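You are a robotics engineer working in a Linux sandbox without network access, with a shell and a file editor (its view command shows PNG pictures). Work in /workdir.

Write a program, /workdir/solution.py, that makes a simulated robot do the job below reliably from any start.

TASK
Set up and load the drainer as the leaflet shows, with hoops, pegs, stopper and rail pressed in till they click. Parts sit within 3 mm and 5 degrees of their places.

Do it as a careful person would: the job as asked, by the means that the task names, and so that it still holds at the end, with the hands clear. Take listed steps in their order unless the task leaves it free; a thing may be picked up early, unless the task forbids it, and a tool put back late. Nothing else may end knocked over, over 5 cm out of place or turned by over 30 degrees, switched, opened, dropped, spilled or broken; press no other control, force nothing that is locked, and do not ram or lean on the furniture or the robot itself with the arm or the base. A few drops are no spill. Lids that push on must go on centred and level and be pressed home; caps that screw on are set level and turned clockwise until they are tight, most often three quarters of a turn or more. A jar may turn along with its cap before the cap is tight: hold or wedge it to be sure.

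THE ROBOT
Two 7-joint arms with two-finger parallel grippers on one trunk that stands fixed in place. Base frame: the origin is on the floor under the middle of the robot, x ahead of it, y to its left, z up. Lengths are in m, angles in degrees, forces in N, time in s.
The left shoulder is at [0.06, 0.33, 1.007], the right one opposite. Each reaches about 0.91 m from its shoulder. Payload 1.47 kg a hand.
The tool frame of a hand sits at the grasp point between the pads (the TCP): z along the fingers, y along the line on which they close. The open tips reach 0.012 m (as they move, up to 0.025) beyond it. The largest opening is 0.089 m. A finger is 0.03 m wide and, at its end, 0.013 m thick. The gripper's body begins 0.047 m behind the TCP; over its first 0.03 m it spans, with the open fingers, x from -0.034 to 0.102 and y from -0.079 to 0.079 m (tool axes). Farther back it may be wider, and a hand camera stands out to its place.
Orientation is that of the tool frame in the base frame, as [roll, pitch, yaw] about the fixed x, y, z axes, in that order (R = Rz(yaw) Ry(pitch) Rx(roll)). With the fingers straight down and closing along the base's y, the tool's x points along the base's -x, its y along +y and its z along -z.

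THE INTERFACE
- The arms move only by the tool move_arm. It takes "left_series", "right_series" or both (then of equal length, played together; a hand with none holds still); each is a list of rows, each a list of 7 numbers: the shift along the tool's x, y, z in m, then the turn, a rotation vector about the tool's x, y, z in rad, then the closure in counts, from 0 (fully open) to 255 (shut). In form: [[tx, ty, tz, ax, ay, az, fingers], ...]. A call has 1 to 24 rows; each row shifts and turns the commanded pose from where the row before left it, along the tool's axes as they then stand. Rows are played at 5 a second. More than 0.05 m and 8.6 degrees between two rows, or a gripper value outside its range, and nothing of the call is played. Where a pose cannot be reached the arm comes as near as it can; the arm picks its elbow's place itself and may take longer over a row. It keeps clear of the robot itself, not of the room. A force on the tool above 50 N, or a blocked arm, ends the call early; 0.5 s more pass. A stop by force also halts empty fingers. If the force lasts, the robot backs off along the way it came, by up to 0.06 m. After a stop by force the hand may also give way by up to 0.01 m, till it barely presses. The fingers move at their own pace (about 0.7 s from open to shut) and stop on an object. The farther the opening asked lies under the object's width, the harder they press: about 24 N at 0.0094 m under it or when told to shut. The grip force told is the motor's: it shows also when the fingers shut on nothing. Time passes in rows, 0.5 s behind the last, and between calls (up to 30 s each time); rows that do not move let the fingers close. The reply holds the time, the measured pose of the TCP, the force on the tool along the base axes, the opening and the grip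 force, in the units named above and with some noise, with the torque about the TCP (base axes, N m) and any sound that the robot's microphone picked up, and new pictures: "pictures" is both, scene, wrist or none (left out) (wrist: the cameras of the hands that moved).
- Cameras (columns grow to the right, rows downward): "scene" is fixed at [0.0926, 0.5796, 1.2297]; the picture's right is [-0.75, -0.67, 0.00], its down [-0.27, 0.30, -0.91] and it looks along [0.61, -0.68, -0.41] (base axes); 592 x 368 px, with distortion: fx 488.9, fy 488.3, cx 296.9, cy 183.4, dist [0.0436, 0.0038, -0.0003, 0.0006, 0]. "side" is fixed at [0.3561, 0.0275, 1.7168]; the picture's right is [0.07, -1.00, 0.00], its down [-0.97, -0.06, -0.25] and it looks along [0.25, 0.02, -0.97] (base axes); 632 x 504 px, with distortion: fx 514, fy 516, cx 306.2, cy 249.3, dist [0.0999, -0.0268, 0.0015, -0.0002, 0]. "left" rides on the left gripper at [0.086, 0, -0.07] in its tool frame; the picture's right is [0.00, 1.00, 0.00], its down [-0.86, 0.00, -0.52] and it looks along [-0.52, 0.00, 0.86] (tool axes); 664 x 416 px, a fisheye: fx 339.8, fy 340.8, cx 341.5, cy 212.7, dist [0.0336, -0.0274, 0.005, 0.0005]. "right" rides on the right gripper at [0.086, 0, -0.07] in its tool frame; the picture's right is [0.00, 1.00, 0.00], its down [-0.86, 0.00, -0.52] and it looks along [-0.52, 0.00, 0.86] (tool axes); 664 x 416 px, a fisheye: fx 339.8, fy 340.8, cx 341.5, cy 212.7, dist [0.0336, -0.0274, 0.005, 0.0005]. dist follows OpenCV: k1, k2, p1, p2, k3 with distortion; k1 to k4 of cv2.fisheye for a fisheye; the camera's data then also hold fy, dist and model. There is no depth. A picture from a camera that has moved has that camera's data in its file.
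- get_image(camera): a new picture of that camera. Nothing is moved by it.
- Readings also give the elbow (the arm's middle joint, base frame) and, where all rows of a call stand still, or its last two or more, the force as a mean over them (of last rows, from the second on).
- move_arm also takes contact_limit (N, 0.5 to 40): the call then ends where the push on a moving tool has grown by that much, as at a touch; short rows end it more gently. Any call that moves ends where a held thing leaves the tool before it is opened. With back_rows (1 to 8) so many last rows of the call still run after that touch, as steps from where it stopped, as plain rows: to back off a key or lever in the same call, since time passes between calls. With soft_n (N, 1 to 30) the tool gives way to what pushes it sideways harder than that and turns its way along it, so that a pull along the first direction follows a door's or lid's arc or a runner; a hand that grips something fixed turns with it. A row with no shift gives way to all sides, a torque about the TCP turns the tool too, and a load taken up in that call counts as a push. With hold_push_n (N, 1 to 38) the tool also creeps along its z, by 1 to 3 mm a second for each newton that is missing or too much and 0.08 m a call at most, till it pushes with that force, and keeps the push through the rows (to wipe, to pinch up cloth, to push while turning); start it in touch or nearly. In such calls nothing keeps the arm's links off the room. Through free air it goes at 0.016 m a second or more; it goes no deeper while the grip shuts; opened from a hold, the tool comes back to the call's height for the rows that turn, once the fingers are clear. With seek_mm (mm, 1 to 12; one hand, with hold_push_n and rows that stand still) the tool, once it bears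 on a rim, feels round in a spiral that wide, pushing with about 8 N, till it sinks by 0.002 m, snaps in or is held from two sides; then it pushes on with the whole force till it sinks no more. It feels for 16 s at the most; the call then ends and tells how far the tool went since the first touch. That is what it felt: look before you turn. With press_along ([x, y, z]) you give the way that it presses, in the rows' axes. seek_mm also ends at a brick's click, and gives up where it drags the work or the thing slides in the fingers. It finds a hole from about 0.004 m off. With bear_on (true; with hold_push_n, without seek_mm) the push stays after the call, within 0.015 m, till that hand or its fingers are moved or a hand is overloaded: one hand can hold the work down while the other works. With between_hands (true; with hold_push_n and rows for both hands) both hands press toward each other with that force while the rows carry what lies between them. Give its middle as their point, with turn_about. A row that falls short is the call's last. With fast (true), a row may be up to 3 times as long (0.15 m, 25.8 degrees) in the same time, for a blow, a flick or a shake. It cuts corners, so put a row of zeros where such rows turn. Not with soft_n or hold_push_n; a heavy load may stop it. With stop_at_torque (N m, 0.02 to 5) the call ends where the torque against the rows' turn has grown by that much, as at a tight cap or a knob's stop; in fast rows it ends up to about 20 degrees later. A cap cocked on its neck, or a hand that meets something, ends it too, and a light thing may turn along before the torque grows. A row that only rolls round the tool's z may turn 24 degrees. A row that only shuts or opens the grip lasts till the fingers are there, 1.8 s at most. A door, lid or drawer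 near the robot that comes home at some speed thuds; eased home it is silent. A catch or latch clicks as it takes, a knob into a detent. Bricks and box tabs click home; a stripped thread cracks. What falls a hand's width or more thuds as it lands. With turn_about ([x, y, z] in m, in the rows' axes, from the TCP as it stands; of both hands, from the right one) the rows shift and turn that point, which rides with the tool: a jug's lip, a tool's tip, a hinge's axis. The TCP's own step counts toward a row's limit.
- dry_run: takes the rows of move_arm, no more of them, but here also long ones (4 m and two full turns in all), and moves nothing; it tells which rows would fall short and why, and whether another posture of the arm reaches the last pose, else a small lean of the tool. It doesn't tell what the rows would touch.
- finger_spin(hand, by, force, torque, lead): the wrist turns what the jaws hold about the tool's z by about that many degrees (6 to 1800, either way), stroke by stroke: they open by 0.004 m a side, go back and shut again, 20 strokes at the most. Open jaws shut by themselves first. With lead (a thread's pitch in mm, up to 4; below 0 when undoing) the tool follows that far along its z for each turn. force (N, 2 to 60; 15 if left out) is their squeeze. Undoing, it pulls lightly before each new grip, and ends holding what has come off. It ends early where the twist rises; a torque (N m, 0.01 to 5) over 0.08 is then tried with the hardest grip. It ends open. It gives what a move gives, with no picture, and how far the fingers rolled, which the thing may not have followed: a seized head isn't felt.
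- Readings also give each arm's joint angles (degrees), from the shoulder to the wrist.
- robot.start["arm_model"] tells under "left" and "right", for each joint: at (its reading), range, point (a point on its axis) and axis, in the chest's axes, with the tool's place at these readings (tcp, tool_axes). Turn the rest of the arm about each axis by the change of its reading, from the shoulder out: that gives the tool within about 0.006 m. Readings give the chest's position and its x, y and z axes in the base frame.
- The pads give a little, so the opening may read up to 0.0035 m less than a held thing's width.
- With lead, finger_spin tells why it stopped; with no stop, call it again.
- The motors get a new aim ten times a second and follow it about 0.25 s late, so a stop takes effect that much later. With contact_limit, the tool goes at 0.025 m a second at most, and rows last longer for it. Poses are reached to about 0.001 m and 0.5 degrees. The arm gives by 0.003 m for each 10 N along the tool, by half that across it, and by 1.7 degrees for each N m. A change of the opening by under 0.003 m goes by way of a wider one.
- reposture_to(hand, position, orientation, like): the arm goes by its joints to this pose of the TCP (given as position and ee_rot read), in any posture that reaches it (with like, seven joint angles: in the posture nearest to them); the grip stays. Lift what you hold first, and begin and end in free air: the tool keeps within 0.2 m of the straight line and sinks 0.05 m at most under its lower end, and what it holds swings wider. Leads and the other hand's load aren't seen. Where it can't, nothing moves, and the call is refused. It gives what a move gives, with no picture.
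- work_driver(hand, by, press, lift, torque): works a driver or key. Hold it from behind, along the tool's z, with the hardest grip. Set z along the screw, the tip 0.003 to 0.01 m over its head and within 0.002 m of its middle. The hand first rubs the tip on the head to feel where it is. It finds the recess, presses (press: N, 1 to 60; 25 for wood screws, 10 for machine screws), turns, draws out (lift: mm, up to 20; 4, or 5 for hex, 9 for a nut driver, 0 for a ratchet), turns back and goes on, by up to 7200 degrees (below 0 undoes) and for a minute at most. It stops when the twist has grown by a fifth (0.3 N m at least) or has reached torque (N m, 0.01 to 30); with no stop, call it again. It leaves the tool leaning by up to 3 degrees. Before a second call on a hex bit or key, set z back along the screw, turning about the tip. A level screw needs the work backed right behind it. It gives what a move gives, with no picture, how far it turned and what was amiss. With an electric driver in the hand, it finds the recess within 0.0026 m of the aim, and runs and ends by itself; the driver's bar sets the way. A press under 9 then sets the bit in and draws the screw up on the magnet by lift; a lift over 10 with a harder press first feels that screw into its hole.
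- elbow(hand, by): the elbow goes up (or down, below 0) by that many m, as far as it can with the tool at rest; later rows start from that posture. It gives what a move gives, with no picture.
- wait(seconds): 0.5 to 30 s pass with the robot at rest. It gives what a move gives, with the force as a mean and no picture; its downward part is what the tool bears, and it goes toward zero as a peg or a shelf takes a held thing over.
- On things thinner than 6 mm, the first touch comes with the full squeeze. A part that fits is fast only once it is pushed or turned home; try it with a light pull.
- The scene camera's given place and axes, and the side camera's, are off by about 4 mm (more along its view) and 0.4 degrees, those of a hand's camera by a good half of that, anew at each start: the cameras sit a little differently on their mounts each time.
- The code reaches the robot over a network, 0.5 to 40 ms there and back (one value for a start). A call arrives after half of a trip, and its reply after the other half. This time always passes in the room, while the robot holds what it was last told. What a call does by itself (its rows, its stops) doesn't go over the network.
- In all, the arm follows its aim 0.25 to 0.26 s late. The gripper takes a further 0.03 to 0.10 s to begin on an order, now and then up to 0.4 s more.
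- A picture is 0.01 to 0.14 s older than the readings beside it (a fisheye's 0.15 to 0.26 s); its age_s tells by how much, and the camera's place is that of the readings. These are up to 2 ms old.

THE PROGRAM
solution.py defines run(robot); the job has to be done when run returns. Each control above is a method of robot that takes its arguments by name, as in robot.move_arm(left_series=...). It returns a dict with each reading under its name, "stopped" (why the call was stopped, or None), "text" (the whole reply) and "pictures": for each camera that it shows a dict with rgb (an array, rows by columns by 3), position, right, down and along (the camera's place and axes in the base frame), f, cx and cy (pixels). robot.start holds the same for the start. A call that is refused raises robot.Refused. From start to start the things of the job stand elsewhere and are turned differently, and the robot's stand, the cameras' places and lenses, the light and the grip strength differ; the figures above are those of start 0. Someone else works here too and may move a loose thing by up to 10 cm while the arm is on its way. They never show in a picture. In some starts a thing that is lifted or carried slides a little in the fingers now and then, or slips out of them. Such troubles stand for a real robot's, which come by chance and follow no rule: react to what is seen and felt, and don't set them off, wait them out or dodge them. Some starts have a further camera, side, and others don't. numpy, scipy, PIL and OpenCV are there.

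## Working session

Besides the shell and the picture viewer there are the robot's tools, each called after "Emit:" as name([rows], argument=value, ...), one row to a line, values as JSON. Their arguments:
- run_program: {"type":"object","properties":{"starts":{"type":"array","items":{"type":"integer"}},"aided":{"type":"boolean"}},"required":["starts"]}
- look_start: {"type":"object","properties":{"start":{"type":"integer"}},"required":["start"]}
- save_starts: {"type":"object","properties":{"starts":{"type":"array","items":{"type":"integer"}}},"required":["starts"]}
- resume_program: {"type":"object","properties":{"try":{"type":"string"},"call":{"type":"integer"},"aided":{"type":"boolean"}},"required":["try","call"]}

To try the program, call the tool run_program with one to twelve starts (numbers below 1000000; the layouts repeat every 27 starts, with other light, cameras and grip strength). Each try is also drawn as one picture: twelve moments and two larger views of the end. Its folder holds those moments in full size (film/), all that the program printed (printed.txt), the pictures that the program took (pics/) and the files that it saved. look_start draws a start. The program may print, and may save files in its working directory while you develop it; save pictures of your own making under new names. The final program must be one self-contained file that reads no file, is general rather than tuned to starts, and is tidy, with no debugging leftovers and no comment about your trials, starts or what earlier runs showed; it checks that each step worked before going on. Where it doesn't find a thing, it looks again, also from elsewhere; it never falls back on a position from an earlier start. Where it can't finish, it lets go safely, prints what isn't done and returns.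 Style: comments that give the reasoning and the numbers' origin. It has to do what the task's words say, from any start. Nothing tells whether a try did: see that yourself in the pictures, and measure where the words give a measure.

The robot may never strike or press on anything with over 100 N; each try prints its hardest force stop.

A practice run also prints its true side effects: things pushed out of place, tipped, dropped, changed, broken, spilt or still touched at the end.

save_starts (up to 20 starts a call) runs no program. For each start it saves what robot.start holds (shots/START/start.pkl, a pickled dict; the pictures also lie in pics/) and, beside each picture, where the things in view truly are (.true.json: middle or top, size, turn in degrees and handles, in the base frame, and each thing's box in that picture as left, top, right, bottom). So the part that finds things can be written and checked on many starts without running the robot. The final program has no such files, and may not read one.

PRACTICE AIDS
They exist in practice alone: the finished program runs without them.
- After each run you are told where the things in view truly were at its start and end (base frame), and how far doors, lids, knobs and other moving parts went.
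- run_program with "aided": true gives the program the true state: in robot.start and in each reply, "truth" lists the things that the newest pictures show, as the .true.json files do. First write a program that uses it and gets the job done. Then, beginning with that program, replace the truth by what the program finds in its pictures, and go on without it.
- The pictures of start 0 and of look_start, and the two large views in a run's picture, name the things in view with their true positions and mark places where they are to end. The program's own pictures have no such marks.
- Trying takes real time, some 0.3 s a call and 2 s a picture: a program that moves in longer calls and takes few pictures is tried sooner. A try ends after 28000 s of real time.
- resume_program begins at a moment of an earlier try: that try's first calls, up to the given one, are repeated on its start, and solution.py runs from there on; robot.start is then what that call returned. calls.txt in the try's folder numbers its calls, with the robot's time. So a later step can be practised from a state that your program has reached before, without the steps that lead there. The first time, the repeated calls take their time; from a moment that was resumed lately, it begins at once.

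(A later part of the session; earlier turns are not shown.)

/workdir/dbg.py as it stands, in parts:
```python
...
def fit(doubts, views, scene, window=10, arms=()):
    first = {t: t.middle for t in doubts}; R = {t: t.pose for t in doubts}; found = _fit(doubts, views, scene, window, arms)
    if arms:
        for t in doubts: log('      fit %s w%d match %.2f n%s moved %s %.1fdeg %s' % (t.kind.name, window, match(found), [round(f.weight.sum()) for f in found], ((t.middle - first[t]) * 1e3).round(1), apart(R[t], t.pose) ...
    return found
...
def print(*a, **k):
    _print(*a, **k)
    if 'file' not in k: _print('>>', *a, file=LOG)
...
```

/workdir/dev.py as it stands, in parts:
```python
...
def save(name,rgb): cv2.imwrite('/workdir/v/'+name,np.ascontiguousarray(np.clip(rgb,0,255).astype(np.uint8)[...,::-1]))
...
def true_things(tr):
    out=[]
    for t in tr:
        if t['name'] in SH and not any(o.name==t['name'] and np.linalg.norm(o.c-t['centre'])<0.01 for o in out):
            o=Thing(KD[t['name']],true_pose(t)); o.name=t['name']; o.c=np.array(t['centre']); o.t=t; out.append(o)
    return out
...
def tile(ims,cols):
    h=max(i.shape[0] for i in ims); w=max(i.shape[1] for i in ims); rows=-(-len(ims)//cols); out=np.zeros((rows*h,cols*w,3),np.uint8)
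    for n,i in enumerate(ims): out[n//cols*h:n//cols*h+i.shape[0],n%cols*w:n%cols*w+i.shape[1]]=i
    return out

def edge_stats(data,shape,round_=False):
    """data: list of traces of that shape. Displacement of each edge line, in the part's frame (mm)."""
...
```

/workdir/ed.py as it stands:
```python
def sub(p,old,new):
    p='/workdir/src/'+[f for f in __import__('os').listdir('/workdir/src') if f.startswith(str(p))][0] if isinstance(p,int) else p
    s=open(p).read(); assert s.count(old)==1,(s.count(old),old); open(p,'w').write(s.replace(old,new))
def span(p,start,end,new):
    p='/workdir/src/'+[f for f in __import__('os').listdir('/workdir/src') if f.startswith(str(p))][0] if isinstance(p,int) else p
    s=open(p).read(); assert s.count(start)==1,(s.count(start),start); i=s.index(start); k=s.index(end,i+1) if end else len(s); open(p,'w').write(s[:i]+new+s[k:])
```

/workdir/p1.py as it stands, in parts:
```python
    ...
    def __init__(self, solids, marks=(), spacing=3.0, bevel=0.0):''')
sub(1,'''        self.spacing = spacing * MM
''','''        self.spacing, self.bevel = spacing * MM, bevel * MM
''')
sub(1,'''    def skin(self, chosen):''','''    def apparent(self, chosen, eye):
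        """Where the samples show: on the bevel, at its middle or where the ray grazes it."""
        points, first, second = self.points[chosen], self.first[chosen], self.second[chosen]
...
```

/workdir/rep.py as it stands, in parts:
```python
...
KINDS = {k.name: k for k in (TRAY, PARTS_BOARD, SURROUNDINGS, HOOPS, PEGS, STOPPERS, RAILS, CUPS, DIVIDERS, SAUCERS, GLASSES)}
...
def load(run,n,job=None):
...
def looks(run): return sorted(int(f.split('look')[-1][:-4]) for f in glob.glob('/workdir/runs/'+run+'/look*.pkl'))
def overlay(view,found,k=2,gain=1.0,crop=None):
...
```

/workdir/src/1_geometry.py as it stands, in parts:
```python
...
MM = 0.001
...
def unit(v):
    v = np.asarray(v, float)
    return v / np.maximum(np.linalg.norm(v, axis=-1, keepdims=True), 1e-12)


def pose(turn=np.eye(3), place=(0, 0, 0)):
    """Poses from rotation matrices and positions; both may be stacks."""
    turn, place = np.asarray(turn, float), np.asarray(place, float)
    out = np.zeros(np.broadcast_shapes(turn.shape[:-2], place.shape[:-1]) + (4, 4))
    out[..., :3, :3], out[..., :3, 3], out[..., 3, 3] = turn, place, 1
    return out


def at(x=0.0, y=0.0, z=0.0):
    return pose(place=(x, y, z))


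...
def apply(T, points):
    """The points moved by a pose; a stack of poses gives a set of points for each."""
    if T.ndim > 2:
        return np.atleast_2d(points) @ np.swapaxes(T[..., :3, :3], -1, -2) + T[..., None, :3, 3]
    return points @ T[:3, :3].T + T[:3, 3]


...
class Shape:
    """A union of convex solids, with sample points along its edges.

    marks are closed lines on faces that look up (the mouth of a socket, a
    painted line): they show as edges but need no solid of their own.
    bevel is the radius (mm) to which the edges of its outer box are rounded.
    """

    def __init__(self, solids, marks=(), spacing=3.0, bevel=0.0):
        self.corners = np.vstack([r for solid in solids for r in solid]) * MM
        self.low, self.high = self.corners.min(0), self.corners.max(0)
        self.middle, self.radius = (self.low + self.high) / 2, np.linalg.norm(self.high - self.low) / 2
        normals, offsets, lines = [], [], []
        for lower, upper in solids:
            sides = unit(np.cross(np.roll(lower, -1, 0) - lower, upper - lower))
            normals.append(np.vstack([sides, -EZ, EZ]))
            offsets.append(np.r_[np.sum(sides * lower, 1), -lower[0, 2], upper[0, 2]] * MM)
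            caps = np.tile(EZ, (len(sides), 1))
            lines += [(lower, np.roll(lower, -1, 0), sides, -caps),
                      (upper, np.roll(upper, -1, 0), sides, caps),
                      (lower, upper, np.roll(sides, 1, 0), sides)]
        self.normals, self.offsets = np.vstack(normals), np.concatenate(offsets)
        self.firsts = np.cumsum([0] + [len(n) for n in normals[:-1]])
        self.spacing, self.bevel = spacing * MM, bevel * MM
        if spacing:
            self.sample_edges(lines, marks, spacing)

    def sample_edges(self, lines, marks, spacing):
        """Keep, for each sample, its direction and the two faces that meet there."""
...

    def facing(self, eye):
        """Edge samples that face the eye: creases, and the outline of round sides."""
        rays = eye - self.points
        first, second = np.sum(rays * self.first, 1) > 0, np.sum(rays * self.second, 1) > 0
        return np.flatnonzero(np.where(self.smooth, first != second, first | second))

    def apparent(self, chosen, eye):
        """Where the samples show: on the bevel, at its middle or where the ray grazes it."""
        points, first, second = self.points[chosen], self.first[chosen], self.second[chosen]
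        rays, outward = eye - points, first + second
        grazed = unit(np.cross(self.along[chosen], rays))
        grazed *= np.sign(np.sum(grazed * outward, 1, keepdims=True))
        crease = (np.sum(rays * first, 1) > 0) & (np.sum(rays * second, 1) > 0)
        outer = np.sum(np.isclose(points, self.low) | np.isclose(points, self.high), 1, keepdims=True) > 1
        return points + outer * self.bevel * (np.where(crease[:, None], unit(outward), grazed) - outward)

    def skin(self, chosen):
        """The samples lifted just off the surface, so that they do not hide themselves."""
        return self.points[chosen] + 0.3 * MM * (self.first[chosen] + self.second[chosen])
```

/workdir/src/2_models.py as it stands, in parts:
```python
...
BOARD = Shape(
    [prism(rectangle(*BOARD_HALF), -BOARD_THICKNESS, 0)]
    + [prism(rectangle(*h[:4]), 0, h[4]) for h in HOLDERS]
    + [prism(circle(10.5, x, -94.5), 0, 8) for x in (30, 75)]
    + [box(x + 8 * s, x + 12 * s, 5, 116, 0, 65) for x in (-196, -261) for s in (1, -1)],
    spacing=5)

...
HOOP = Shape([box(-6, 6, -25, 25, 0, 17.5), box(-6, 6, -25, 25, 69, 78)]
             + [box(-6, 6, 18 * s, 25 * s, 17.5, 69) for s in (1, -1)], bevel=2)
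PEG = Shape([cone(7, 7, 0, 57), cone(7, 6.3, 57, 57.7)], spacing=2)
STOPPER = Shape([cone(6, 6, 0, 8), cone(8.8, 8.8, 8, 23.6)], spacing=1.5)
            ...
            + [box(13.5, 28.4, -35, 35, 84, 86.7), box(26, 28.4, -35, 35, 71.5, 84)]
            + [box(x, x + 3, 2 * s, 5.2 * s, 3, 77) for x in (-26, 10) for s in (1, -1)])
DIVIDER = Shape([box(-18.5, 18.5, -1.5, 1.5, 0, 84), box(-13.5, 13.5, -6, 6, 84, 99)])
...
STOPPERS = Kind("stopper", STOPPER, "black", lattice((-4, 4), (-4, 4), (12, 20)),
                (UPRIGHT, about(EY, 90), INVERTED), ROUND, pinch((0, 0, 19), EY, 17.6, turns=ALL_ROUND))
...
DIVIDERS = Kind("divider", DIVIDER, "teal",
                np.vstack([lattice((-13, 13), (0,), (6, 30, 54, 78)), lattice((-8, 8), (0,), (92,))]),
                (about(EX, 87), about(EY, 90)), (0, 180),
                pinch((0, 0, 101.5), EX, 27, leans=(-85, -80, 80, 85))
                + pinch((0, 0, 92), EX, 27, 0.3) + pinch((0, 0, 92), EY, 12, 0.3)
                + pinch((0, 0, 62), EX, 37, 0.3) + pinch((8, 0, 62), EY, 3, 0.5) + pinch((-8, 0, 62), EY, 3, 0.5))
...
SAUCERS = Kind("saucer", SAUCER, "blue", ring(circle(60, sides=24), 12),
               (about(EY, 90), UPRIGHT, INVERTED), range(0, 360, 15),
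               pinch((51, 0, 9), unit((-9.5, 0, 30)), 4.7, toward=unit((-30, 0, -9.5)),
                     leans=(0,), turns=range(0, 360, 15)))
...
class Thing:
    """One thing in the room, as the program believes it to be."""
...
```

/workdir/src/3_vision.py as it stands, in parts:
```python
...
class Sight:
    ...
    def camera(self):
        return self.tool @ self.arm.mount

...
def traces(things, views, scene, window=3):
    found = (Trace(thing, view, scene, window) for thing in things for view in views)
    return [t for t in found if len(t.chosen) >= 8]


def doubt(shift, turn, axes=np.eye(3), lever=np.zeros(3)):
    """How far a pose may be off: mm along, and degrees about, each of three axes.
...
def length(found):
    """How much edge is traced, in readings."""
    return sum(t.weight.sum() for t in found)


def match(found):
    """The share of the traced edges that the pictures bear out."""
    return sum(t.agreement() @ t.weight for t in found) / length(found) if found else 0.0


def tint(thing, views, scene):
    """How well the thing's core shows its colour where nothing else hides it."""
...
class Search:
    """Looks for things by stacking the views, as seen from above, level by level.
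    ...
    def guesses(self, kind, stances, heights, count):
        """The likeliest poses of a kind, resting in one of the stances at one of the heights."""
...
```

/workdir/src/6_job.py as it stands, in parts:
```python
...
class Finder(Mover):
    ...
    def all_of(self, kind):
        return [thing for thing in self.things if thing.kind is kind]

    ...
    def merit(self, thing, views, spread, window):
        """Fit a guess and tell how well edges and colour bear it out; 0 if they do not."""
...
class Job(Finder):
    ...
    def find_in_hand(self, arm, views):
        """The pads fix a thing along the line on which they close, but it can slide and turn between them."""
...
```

```bash
cd /workdir; export OMP_NUM_THREADS=1 OPENBLAS_NUM_THREADS=1; cat > t18.py <<'E'
from rep import *
ims=[]
j,V,tr=load('018_start5',211); a=[a for a in j.arms if a.load][0]; th=a.load
j.find_in_hand(a,V); F=traces([th],V,j.things); print([t for t in tr if 'cup' in t['name']])
for v in V: ims.append(overlay(v,F,2,1.0,(th.middle,170)))
for n in (195,197):
    j,V,tr=load('018_start3',n); print([t for t in tr if 'rail' in t['name']])
    ims.append(overlay(V[0],[],2,1.0,(np.array([0.712,-0.123,0.815]),170)))
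save('a.png',tile(ims,2))
E
python3 t18.py
```

```text
[{'name': 'hooked cutlery cup', 'centre': [0.716, -0.138, 0.859], 'size': [0.057, 0.074, 0.088], 'yaw': -91.0, 'tilt': 2, 'foot_top_z': [0.814, 0.904]}, {'name': 'cup divider', 'centre': [0.544, -0.328, 0.756], 'size': [0.037, 0.012, 0.099], 'yaw': 55.0, 'tilt': 87, 'foot_top_z': [0.747, 0.765]}]
[{'name': 'steel rail', 'centre': [0.713, -0.12, 0.814], 'size': [0.012, 0.1, 0.12], 'yaw': -90.0, 'tilt': 21, 'foot_top_z': [0.752, 0.876]}]
[{'name': 'steel rail', 'centre': [0.713, -0.12, 0.814], 'size': [0.012, 0.1, 0.12], 'yaw': -90.0, 'tilt': 21, 'foot_top_z': [0.752, 0.876]}]
```

View /workdir/v/a.png

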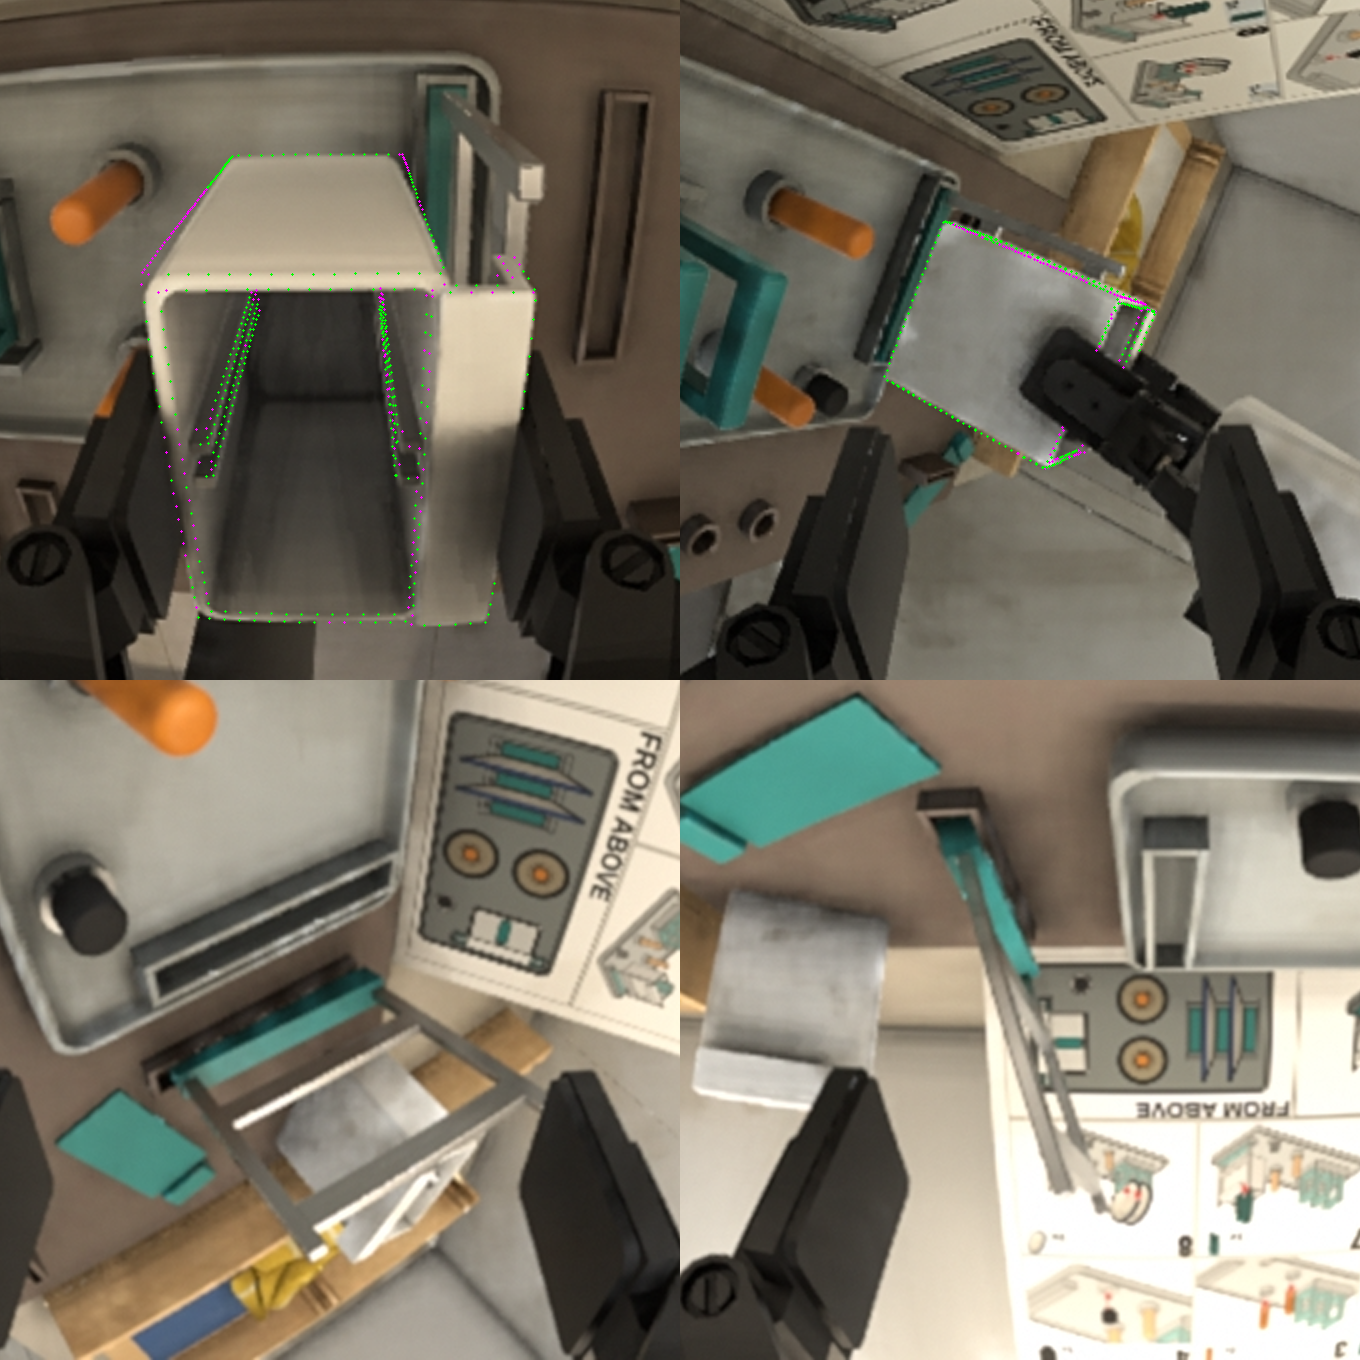

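```bash
cd /workdir; export OMP_NUM_THREADS=1 OPENBLAS_NUM_THREADS=1; cat > p5.py <<'E'
from ed import *
sub(1,"bevel is the radius (mm) to which the edges of its outer box are rounded.","bevel gives, for a place (x, y, z) on an edge, the radius to which it is rounded.")
sub(1,"spacing=3.0, bevel=0.0):","spacing=3.0, bevel=lambda x, y, z: 0 * z):")
sub(1,'''        self.spacing, self.bevel = spacing * MM, bevel * MM
        if spacing:
            self.sample_edges(lines, marks, spacing)
''','''        self.spacing = spacing * MM
        if spacing:
            self.sample_edges(lines, marks, spacing)
            self.bevels = bevel(*self.points.T / MM) * ~self.smooth * MM
''')
sub(1,'''        outer = np.sum(np.isclose(points, self.low) | np.isclose(points, self.high), 1, keepdims=True) > 1
        return points + outer * self.bevel * (np.where''','''        return points + self.bevels[chosen, None] * (np.where''')
sub(2,''' for s in (1, -1)], bevel=2)''',''' for s in (1, -1)],
             bevel=lambda x, y, z: 2 * ((abs(y) > 24) | (z < 1) | (z > 77)))''')
sub(2,'''for x in (-26, 10) for s in (1, -1)])''','''for x in (-26, 10) for s in (1, -1)],
            bevel=lambda x, y, z: 3.5 * ((abs(y) > 36) & (z > 0.1) & (z < 83.9)))''')
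E
python3 p5.py; cat > t19.py <<'E'
from rep import *
kind=KINDS[sys.argv[1]]; D=[]
for run in sorted(glob.glob('runs/01[28]_*')):
  run=run[5:]; L=looks(run); j0,_,_=load(run,L[8])
  for n in L:
    d=pickle.load(open('runs/%s/look%03d.pkl'%(run,n),'rb')); T=true_things(d['truth'] or [])
    t=[t for t in T if t.kind is kind and (t.t.get('tilt',0)<1 or kind in (DIVIDERS,SAUCERS))]
    if not t: continue
    t=t[0]
    if min(np.linalg.norm((a['pose']@a['mount'])[:3,3]-t.middle) for a in d['state']['arms'])>float(sys.argv[2]): continue
    j,V,tr=load(run,n)
    for a,b in zip(j.arms,j0.arms): a.mount=b.mount
    for v in V:
        if np.linalg.norm(v.camera[:3,3]-t.middle)<float(sys.argv[2]):
            P=t.pose; F=fit({t:doubt(0.5,0.3)},[v],T,4)
            for f in F: f.T=t.pose; D.append(f); v.image=v.edges=None
            t.pose=P
print(len(D),match(D)); edge_stats(D,kind.shape,kind.round)
E
timeout 280 python3 t19.py cup 0.3 & timeout 280 python3 t19.py stopper 0.24 > /tmp/st.txt; wait; cat /tmp/st.txt
```

```text
88 0.6594854118084432
    ('x-23.0', 'y-2.0') n 89 seen 0.86 [0.1  0.09] sd [0.7 1.2]
    ('x-23.0', 'y-5.2') n 87 seen 0.84 [ 0.09 -0.13] sd [0.7 1.3]
    ('x-23.0', 'y2.0') n 89 seen 0.89 [0.13 0.09] sd [0.7 1.2]
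    ('x-23.0', 'y5.2') n 92 seen 0.77 [-0.01 -0.16] sd [0.7 1.3]
    ('x-23.0', 'z77.0') n 21 seen 0.40 [ 0.13 -1.09] sd [0.8 2.7]
    ('x-26.0', 'z84.0') n 303 seen 0.79 [0.11 0.02] sd [0.6 1.4]
    ('x-28.5', 'y-36.8') n 229 seen 0.43 [-0.22 -0.06] sd [1.1 1.5]
    ('x-28.5', 'y36.8') n 185 seen 0.26 [-0.03 -0.24] sd [0.6 1. ]
    ('x-28.5', 'z0.0') n 39 seen 0.81 [-0.07  0.85] sd [1.  3.1]
    ('x-28.5', 'z84.0') n 325 seen 0.90 [-0.12  0.22] sd [0.6 1.3]
    ('x10.0', 'y-2.0') n 58 seen 0.84 [ 0.03 -0.38] sd [0.7 1. ]
    ('x10.0', 'y-5.2') n 71 seen 0.86 [ 0.3  -0.13] sd [0.8 1.1]
    ('x10.0', 'y2.0') n 59 seen 0.84 [-0.04  0.32] sd [0.8 1. ]
    ('x10.0', 'y5.2') n 59 seen 0.74 [ 0.02 -0.06] sd [0.8 1. ]
    ('x10.0', 'z77.0') n 24 seen 0.66 [-0.15  0.59] sd [0.6 1.5]
    ('x13.0', 'z84.0') n 272 seen 0.68 [ 0.23 -0.32] sd [0.6 1.5]
    ('x13.5', 'z86.7') n 328 seen 0.81 [ 0.29 -0.21] sd [0.6 1.2]
    ('x15.5', 'y-36.8') n 191 seen 0.39 [-0.09  0.69] sd [0.8 1.4]
    ('x15.5', 'y36.8') n 240 seen 0.51 [-0.14 -0.25] sd [0.8 0.9]
    ('x15.5', 'z0.0') n 119 seen 0.83 [0.65 0.4 ] sd [1.2 2.7]
    ('x26.0', 'y-35.0') n 15 seen 0.33 [-0.87 -0.44] sd [0.7 1.4]
    ('x26.0', 'y35.0') n 19 seen 0.65 [-0.41  0.01] sd [0.7 0.6]
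    ('x28.4', 'y-35.0') n 27 seen 0.90 [-0.11  0.29] sd [0.7 1.8]
    ('x28.4', 'y35.0') n 43 seen 0.79 [-0.31  0.15] sd [0.8 0.7]
    ('x28.4', 'z71.5') n 174 seen 0.87 [-0.39 -0.56] sd [0.8 2.7]
    ('x28.4', 'z86.7') n 310 seen 0.93 [-0.09 -0.07] sd [0.6 1.2]
    ('y-2.0', 'z77.0') n 23 seen 0.53 [-0.59  0.56] sd [0.9 1.3]
    ('y-34.4', 'z84.0') n 194 seen 0.89 [0.21 0.04] sd [0.7 0.9]
    ('y-35.0', 'z84.0') n 16 seen 0.47 [0.54 0.35] sd [1.4 2.3]
    ('y-35.0', 'z86.7') n 75 seen 0.82 [-0.13  0.37] sd [0.7 0.9]
    ('y-36.8', 'z0.0') n 59 seen 0.82 [0.31 0.4 ] sd [1.9 4.2]
    ('y-36.8', 'z84.0') n 207 seen 0.87 [-0.04 -0.23] sd [0.7 0.9]
    ('y-5.2', 'z77.0') n 21 seen 0.51 [0.03 0.28] sd [0.9 1.4]
    ('y2.0', 'z77.0') n 21 seen 0.72 [-0.27 -0.38] sd [0.7 1.3]
    ('y34.4', 'z84.0') n 192 seen 0.89 [-0.15 -0.35] sd [0.5 1.2]
    ('y35.0', 'z84.0') n 28 seen 0.83 [-0.04  0.07] sd [0.6 1.4]
    ('y35.0', 'z86.7') n 83 seen 0.77 [0.1  0.31] sd [0.5 1. ]
    ('y36.8', 'z0.0') n 82 seen 0.85 [-0.21 -0.22] sd [1.  2.3]
    ('y36.8', 'z84.0') n 217 seen 0.88 [ 0.06 -0.16] sd [0.6 1.2]
    ('y5.2', 'z77.0') n 23 seen 0.56 [-0.41  0.49] sd [0.8 1.3]
31 0.772539221644018
    ('r6', 'z0.0') n 17 seen 0.86 [-0.04  0.56] sd [1.4 2.8]
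    ('r9', 'z23.6') n 135 seen 0.82 [-0.21 -0.26] sd [0.6 1.2]
    ('r9', 'z8.0') n 38 seen 0.84 [-0.04 -0.29] sd [1.  2.6]
    ('side', 20) n 33 seen 0.98 [-0.04 -0.  ] sd [0.5 7.1]
```

```bash
cd /workdir; export OMP_NUM_THREADS=1 OPENBLAS_NUM_THREADS=1; cat > p6.py <<'E'
from ed import *
span(1,"    def facing(self","    def skin(self",'''    def facing(self, eye):
        """Edge samples that face the eye: sharp creases, and the outline of what is round."""
        rays = eye - self.points
        first, second = np.sum(rays * self.first, 1) > 0, np.sum(rays * self.second, 1) > 0
        return np.flatnonzero(np.where(self.smooth | (self.bevels > 0), first != second, first | second))

    def apparent(self, chosen, eye):
        """Where the samples show: a rounded edge does so where the ray grazes it."""
        points, outward = self.points[chosen], self.first[chosen] + self.second[chosen]
        grazed = unit(np.cross(self.along[chosen], eye - points))
        grazed *= np.sign(np.sum(grazed * outward, 1, keepdims=True))
        return points + self.bevels[chosen, None] * (grazed - outward)

''')
E
python3 p6.py; cat >> rep.py <<'E'
def views_of(run,ns,last=None):
    job,_,_=load(run,last or ns[-1]); mounts=[a.mount for a in job.arms]; V=[]
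    for n in ns:
        _,v,tr=load(run,n,job); V+=v
    load(run,last or ns[-1],job)
    return job,V
def survey_of(run):
    L=looks(run); job,V=views_of(run,L[:8],L[8]); return job,V
E
cat > t20.py <<'E'
from rep import *
j,V=survey_of('018_start1')
st=j.all_of(STOPPERS)[0]; j.things.remove(st)
c=apply(j.board.pose,BOARD.corners); S=Search(V,c.min(0)-0.06,c.max(0)+0.06,2*MM)
for stances in (STOPPERS.stances[:1],STOPPERS.stances):
  for g in S.guesses(STOPPERS,stances,j.board.pose[2,3]+np.array([0,-0.012]),6):
    t=Thing(STOPPERS,g); m=j.merit(t,V,doubt((3,3,1),(1,1,3)),8); F=traces([t],V,j.things)
    print(apply(g,STOPPER.middle)*1e3,g[2,2].round(1),t.middle*1e3,'%.2f %.2f %.2f'%(m,match(F),tint(t,V,j.things)),length(F))
  print()
t=Thing(STOPPERS,at(0.615,-0.371,0.7525)); m=j.merit(t,V,doubt((3,3,1),(1,1,3)),8); F=traces([t],V,j.things); print(t.middle,m,match(F),tint(t,V,j.things))
save('a.png',tile([overlay(f.view,F,6,1.3,(t.middle,35)) for f in F],3))
E
python3 t20.py
```

```text
[ 616.08 -372.03  752.43] 1.0 [ 615.21 -370.58  752.55] 0.00 0.84 0.45 3.287065031090519
[ 576.08 -332.03  764.43] 1.0 [ 573.85 -330.82  763.83] 0.00 0.32 0.38 14.566644796178362
[660.08  87.97 764.43] 1.0 [658.55  88.2  763.95] 0.00 0.33 0.41 15.10903956915341
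[ 736.08 -114.03  764.43] 1.0 [ 734.99 -113.97  763.7 ] 0.00 0.60 0.00 16.147345890103907
[ 570.08 -358.03  752.43] 1.0 [ 569.54 -357.76  752.19] 0.00 0.37 0.62 4.887733276653152
[ 650.08 -180.03  764.43] 1.0 [ 648.6  -179.81  761.66] 0.00 0.65 0.25 18.117777917319998

[ 564.08 -360.03  749.43] 0.0 [ 564.69 -362.37  749.4 ] 0.00 0.34 0.74 2.1247743195794064
[ 616.08 -372.03  752.43] 1.0 [ 615.21 -370.58  752.55] 0.00 0.84 0.45 3.287065031090519
[ 614.08 -372.03  764.43] -1.0 [ 614.97 -370.92  764.59] 0.47 0.69 0.45 5.661461961766147
[ 612.08 -374.03  761.43] 0.0 [ 612.28 -371.83  761.37] 0.34 0.52 0.44 6.3840835253377515
[ 574.08 -336.03  761.43] 0.0 [ 571.5  -333.78  761.45] 0.00 0.30 0.48 14.629949855486199
[ 570.08 -358.03  752.43] -1.0 [ 569.4  -357.91  752.45] 0.00 0.40 0.63 8.618418893545988

[ 0.61 -0.37  0.76] 0.6526657561048118 0.9682021517409578 0.45441176470588235
```

View /workdir/v/a.png

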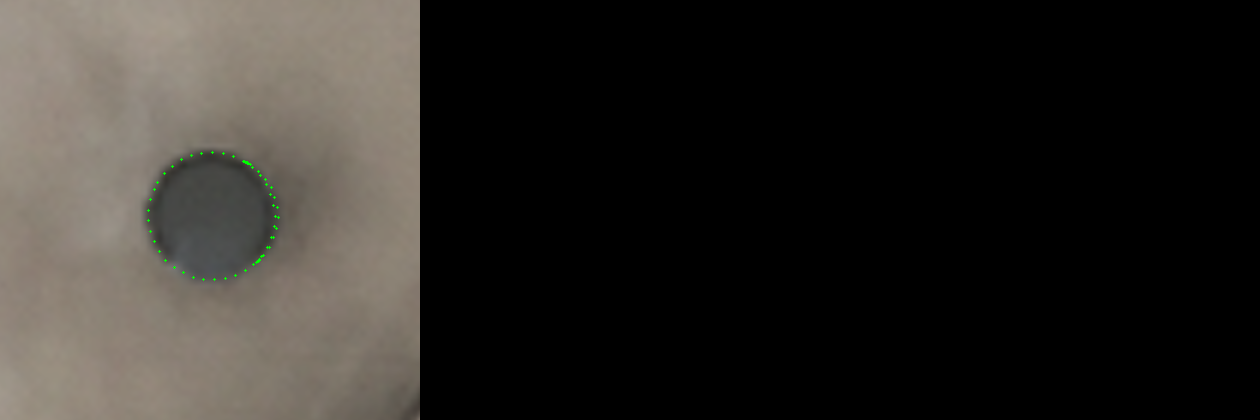

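```bash
cd /workdir; awk '/== step 6 rail/,/== step 7/' runs/018_start5/log.txt | cut -c1-150 | sed -n 17,50p; grep -h -A2 'lower True' runs/018_start[0135]/log.txt | grep -E 'c10|c6' | cut -c1-120 | head -40
```

```text
  #181 t407 r n3 c3.0 p[ 714.9 -173.5  897.5] e[ 0.6 -0.8  0.2] F[-1  1  1] w4.8  
  #182 t408 r n1 c3.0 p[ 714.9 -172.7  895.5] e[ 0.6 -0.   0.2] F[ 0 -1 -1] w4.8  
  #183 t409 r n1 c3.0 p[ 714.7 -172.7  895. ] e[ 0.4 -0.  -0.3] F[-1  0 -1] w4.8  
  #184 t411 r n15 c2.5 p[ 714.2 -172.2  889.2]  F[1 0 0] w4.8 TOUCH8 
  #185 t414 r n5 h4 s3 p[ 714.4 -172.3  880.1]  F[ 1 -1  0] w4.8 stopped in row 5 (right hand): it sank and bears again, or is held from two sides; th
   lower True left -0.2
  #186 t416 r n8 c10 p[ 716.1 -172.1  879.3]  F[1 0 0] w4.8 TOUCH7 
  #187 t417 r n8 c6 p[ 715.9 -172.   879.3]  F[1 0 2] w4.8 TOUCH5 
   press False
  #188 t419 r n3  p[ 714.9 -172.6  908.2] e[-1.  -0.6  0.5] F[ 0  0 -1] w4.8  
  #189 t419 r n1  p[ 714.4 -174.8  907.7] e[-1.2 -1.5  0. ] F[ 0 -1 -1] w4.8  
  #190 t420 l n1  p[672.1 -12.1 940.9] e[-0.4 -2.6  0.2] F[ 0 -1  1] w55.7  
      fit rail match 0.76 tint 0.44 n[44, 73] moved [-1.   0.1  0.3] 1.2deg err[-0.1  0.2 -0.1] tilt 1.6/2 cpu 2.6
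      fit base match 0.82 tint 0.62 n[136, 84] moved [-0.1  0.2  0. ] 0.0deg err[ 0.3 -0.2  1.1] tilt 0.0/0 cpu 0.4
  #191 t424 r n3 c3.0 p[ 713.1 -172.6  897.5] e[-0.9 -0.2  0.6] F[ 0  0 -2] w4.8  
  #192 t425 r n1 c3.0 p[ 713.5 -172.7  894.5] e[-0.5 -0.3 -0.4] F[ 0  0 -2] w4.8  
  #193 t426 r n1 c3.0 p[ 714.1 -172.3  895.1] e[0.1 0.1 0.2] F[ 0  0 -1] w4.8  
  #194 t429 r n15 c2.5 p[ 714.2 -172.9  879.6]  F[ 0 -1 -1] w4.8 TOUCH12 
   lower True left -0.3
  #195 t431 r n8 c10 p[ 713.3 -172.   873.8]  F[-1  0 -1] w4.8 TOUCH8 heard: snap
   press True
  #196 t432 r n2  p[ 713.3 -173.   874.8] e[ 0. -1.  1.] F[1 0 0] w12.0  
  #197 t434 r n5  p[ 708.7 -174.4  945.4] e[ 0.2 -1.2  1.1] F[0 1 0] w12.0  
  #198 t435 l n1  p[672.1 -12.1 940.9] e[-0.4 -2.6  0.2] F[0 0 0] w55.7  
      fit base match 0.84 tint 0.63 n[138, 83] moved [-0.1  0.2 -0. ] 0.0deg err[ 0.2 -0.   1.1] tilt 0.0/0 cpu 0.8
      fit rail match 0.78 tint 0.00 n[60, 69] moved [-0.2  0.2 -1.4] 0.9deg err[-0.2  0.1 -0.3] tilt 0.6/0 cpu 0.9
>> rail: in place, 1.4 mm and 0.9 degrees off
== step 7 cup call 198 t435
  #41 t116 l n8 c10 p[700.2 104.7 844.4]  F[-1  1 -2] w12.0 TOUCH6 heard: snap
  #66 t166 l n8 c10 p[701.   76.8 838.2]  F[-2  1  2] w50.1 TOUCH6 heard: snap
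  #87 t211 l n8 c10 p[701.3  46.6 838.6]  F[-2  2  0] w49.4 TOUCH6 heard: snap
  #110 t259 l n8 c10 p[732.3 -10.9 820.3]  F[-2  1  0] w14.5 TOUCH7 heard: snap
  #131 t318 l n8 c10 p[664.8 -11.7 820.3]  F[-2 -1  1] w14.0 TOUCH5 heard: snap
  #151 t372 r n8 c10 p[651.7 -84.3 800.1]  F[0 0 3] w18.0 TOUCH6 
  #152 t373 r n8 c6 p[651.6 -84.3 800. ]  F[ 0 -1  3] w18.0 TOUCH4 
  #164 t388 r n8 c10 p[651.6 -84.  800.2]  F[ 0 -1  2] w18.0 TOUCH6 
  #165 t390 r n8 c6 p[651.5 -84.  800.2]  F[0 0 3] w18.0 TOUCH5 
  #172 t401 r n8 c10 p[651.5 -83.9 799.9]  F[-1  0  3] w18.0 TOUCH6 
  #173 t403 r n8 c6 p[651.5 -83.9 799.9]  F[-1  0  3] w18.0 TOUCH4 
  #181 t416 r n8 c10 p[651.4 -83.9 799.9]  F[0 0 4] w18.0 TOUCH6 
  #182 t417 r n8 c6 p[651.3 -83.9 799.9]  F[ 0 -1  4] w18.0 TOUCH5 
  #191 t430 r n8 c10 p[652.1 -84.1 799.8]  F[-2  0  3] w18.0 TOUCH6 
  #192 t432 r n8 c6 p[652.1 -84.1 799.8]  F[-1  0  3] w18.0 TOUCH4 
  #202 t448 r n8 c10 p[651.9 -84.  799.7]  F[0 0 3] w18.0 TOUCH6 
  #203 t450 r n8 c6 p[652.  -83.9 799.7]  F[-1 -1  3] w18.0 TOUCH4 
  #235 t516 r n8 c10 p[645.  -79.8 795.9]  F[2 0 0] w17.3 TOUCH7 heard: snap
  #259 t552 r n8 c10 p[ 715.2 -122.1  878.4]  F[-3 -2  0] w5.1 TOUCH7 heard: snap
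  #44 t134 l n8 c10 p[698.9   5.3 849.7]  F[ 3 -2  0] w12.1 TOUCH5 heard: snap
  #92 t237 r n8 c10 p[700.8 -29.3 841.2]  F[ 1  0 -1] w49.6 TOUCH6 heard: snap
  #107 t271 r n8 c10 p[700.7 -55.6 838. ]  F[-1  1 -1] w50.0 TOUCH6 heard: snap
  #125 t307 r n8 c10 p[ 734.6 -113.5  821.9]  F[0 1 0] w14.2 TOUCH5 
  #126 t309 r n8 c6 p[ 734.6 -113.5  821.8]  F[-1  0  0] w14.2 TOUCH4 
  #139 t326 r n8 c10 p[ 733.7 -114.2  821.6]  F[ 0 -1  1] w14.2 TOUCH6 
  #140 t327 r n8 c6 p[ 733.5 -114.6  821.5]  F[ 0 -1  1] w14.2 TOUCH4 
  #148 t344 r n8 c10 p[ 733.7 -114.2  820.2]  F[-1  0 -2] w14.2 TOUCH6 heard: snap
  #166 t377 r n8 c10 p[ 664.6 -113.8  821. ]  F[ 2  2 -1] w14.2 TOUCH6 heard: snap
  #42 t119 l n8 c10 p[702.1 153.9 845.1]  F[-1  1  0] w12.0 TOUCH6 heard: snap
  #89 t222 l n8 c10 p[700.9 124.2 837.4]  F[ 2  0 -1] w50.0 TOUCH6 heard: snap
  #112 t270 l n8 c10 p[701.3  97.  838.9]  F[-2  0  0] w50.2 TOUCH6 heard: snap
  #132 t315 l n8 c10 p[730.3  37.2 819.4]  F[0 0 0] w13.9 TOUCH7 heard: snap
  #150 t350 l n8 c10 p[663.8  38.3 821.6]  F[0 0 1] w13.8 TOUCH7 heard: snap
  #175 t401 r n8 c10 p[646.4 -29.8 798.7]  F[ 1 -1 -1] w17.5 TOUCH8 heard: snap
  #43 t116 l n8 c10 p[699.5  53.6 847.6]  F[1 0 1] w12.2 TOUCH6 
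  #44 t118 l n8 c6 p[698.4  53.7 847.7]  F[0 0 0] w12.2 TOUCH5 
  #52 t130 l n8 c10 p[699.4  55.  846.1]  F[-2  1  0] w12.2 TOUCH8 heard: snap
  #79 t181 l n8 c10 p[700.9  26.1 839.4]  F[-2  0  1] w49.5 TOUCH7 heard: snap
  #104 t233 r n8 c10 p[701.1  -9.1 840.8]  F[ 1  0 -2] w50.2 TOUCH6 heard: snap
  #120 t266 r n8 c10 p[731.9 -65.3 821. ]  F[-1  0  2] w14.0 TOUCH7 
```

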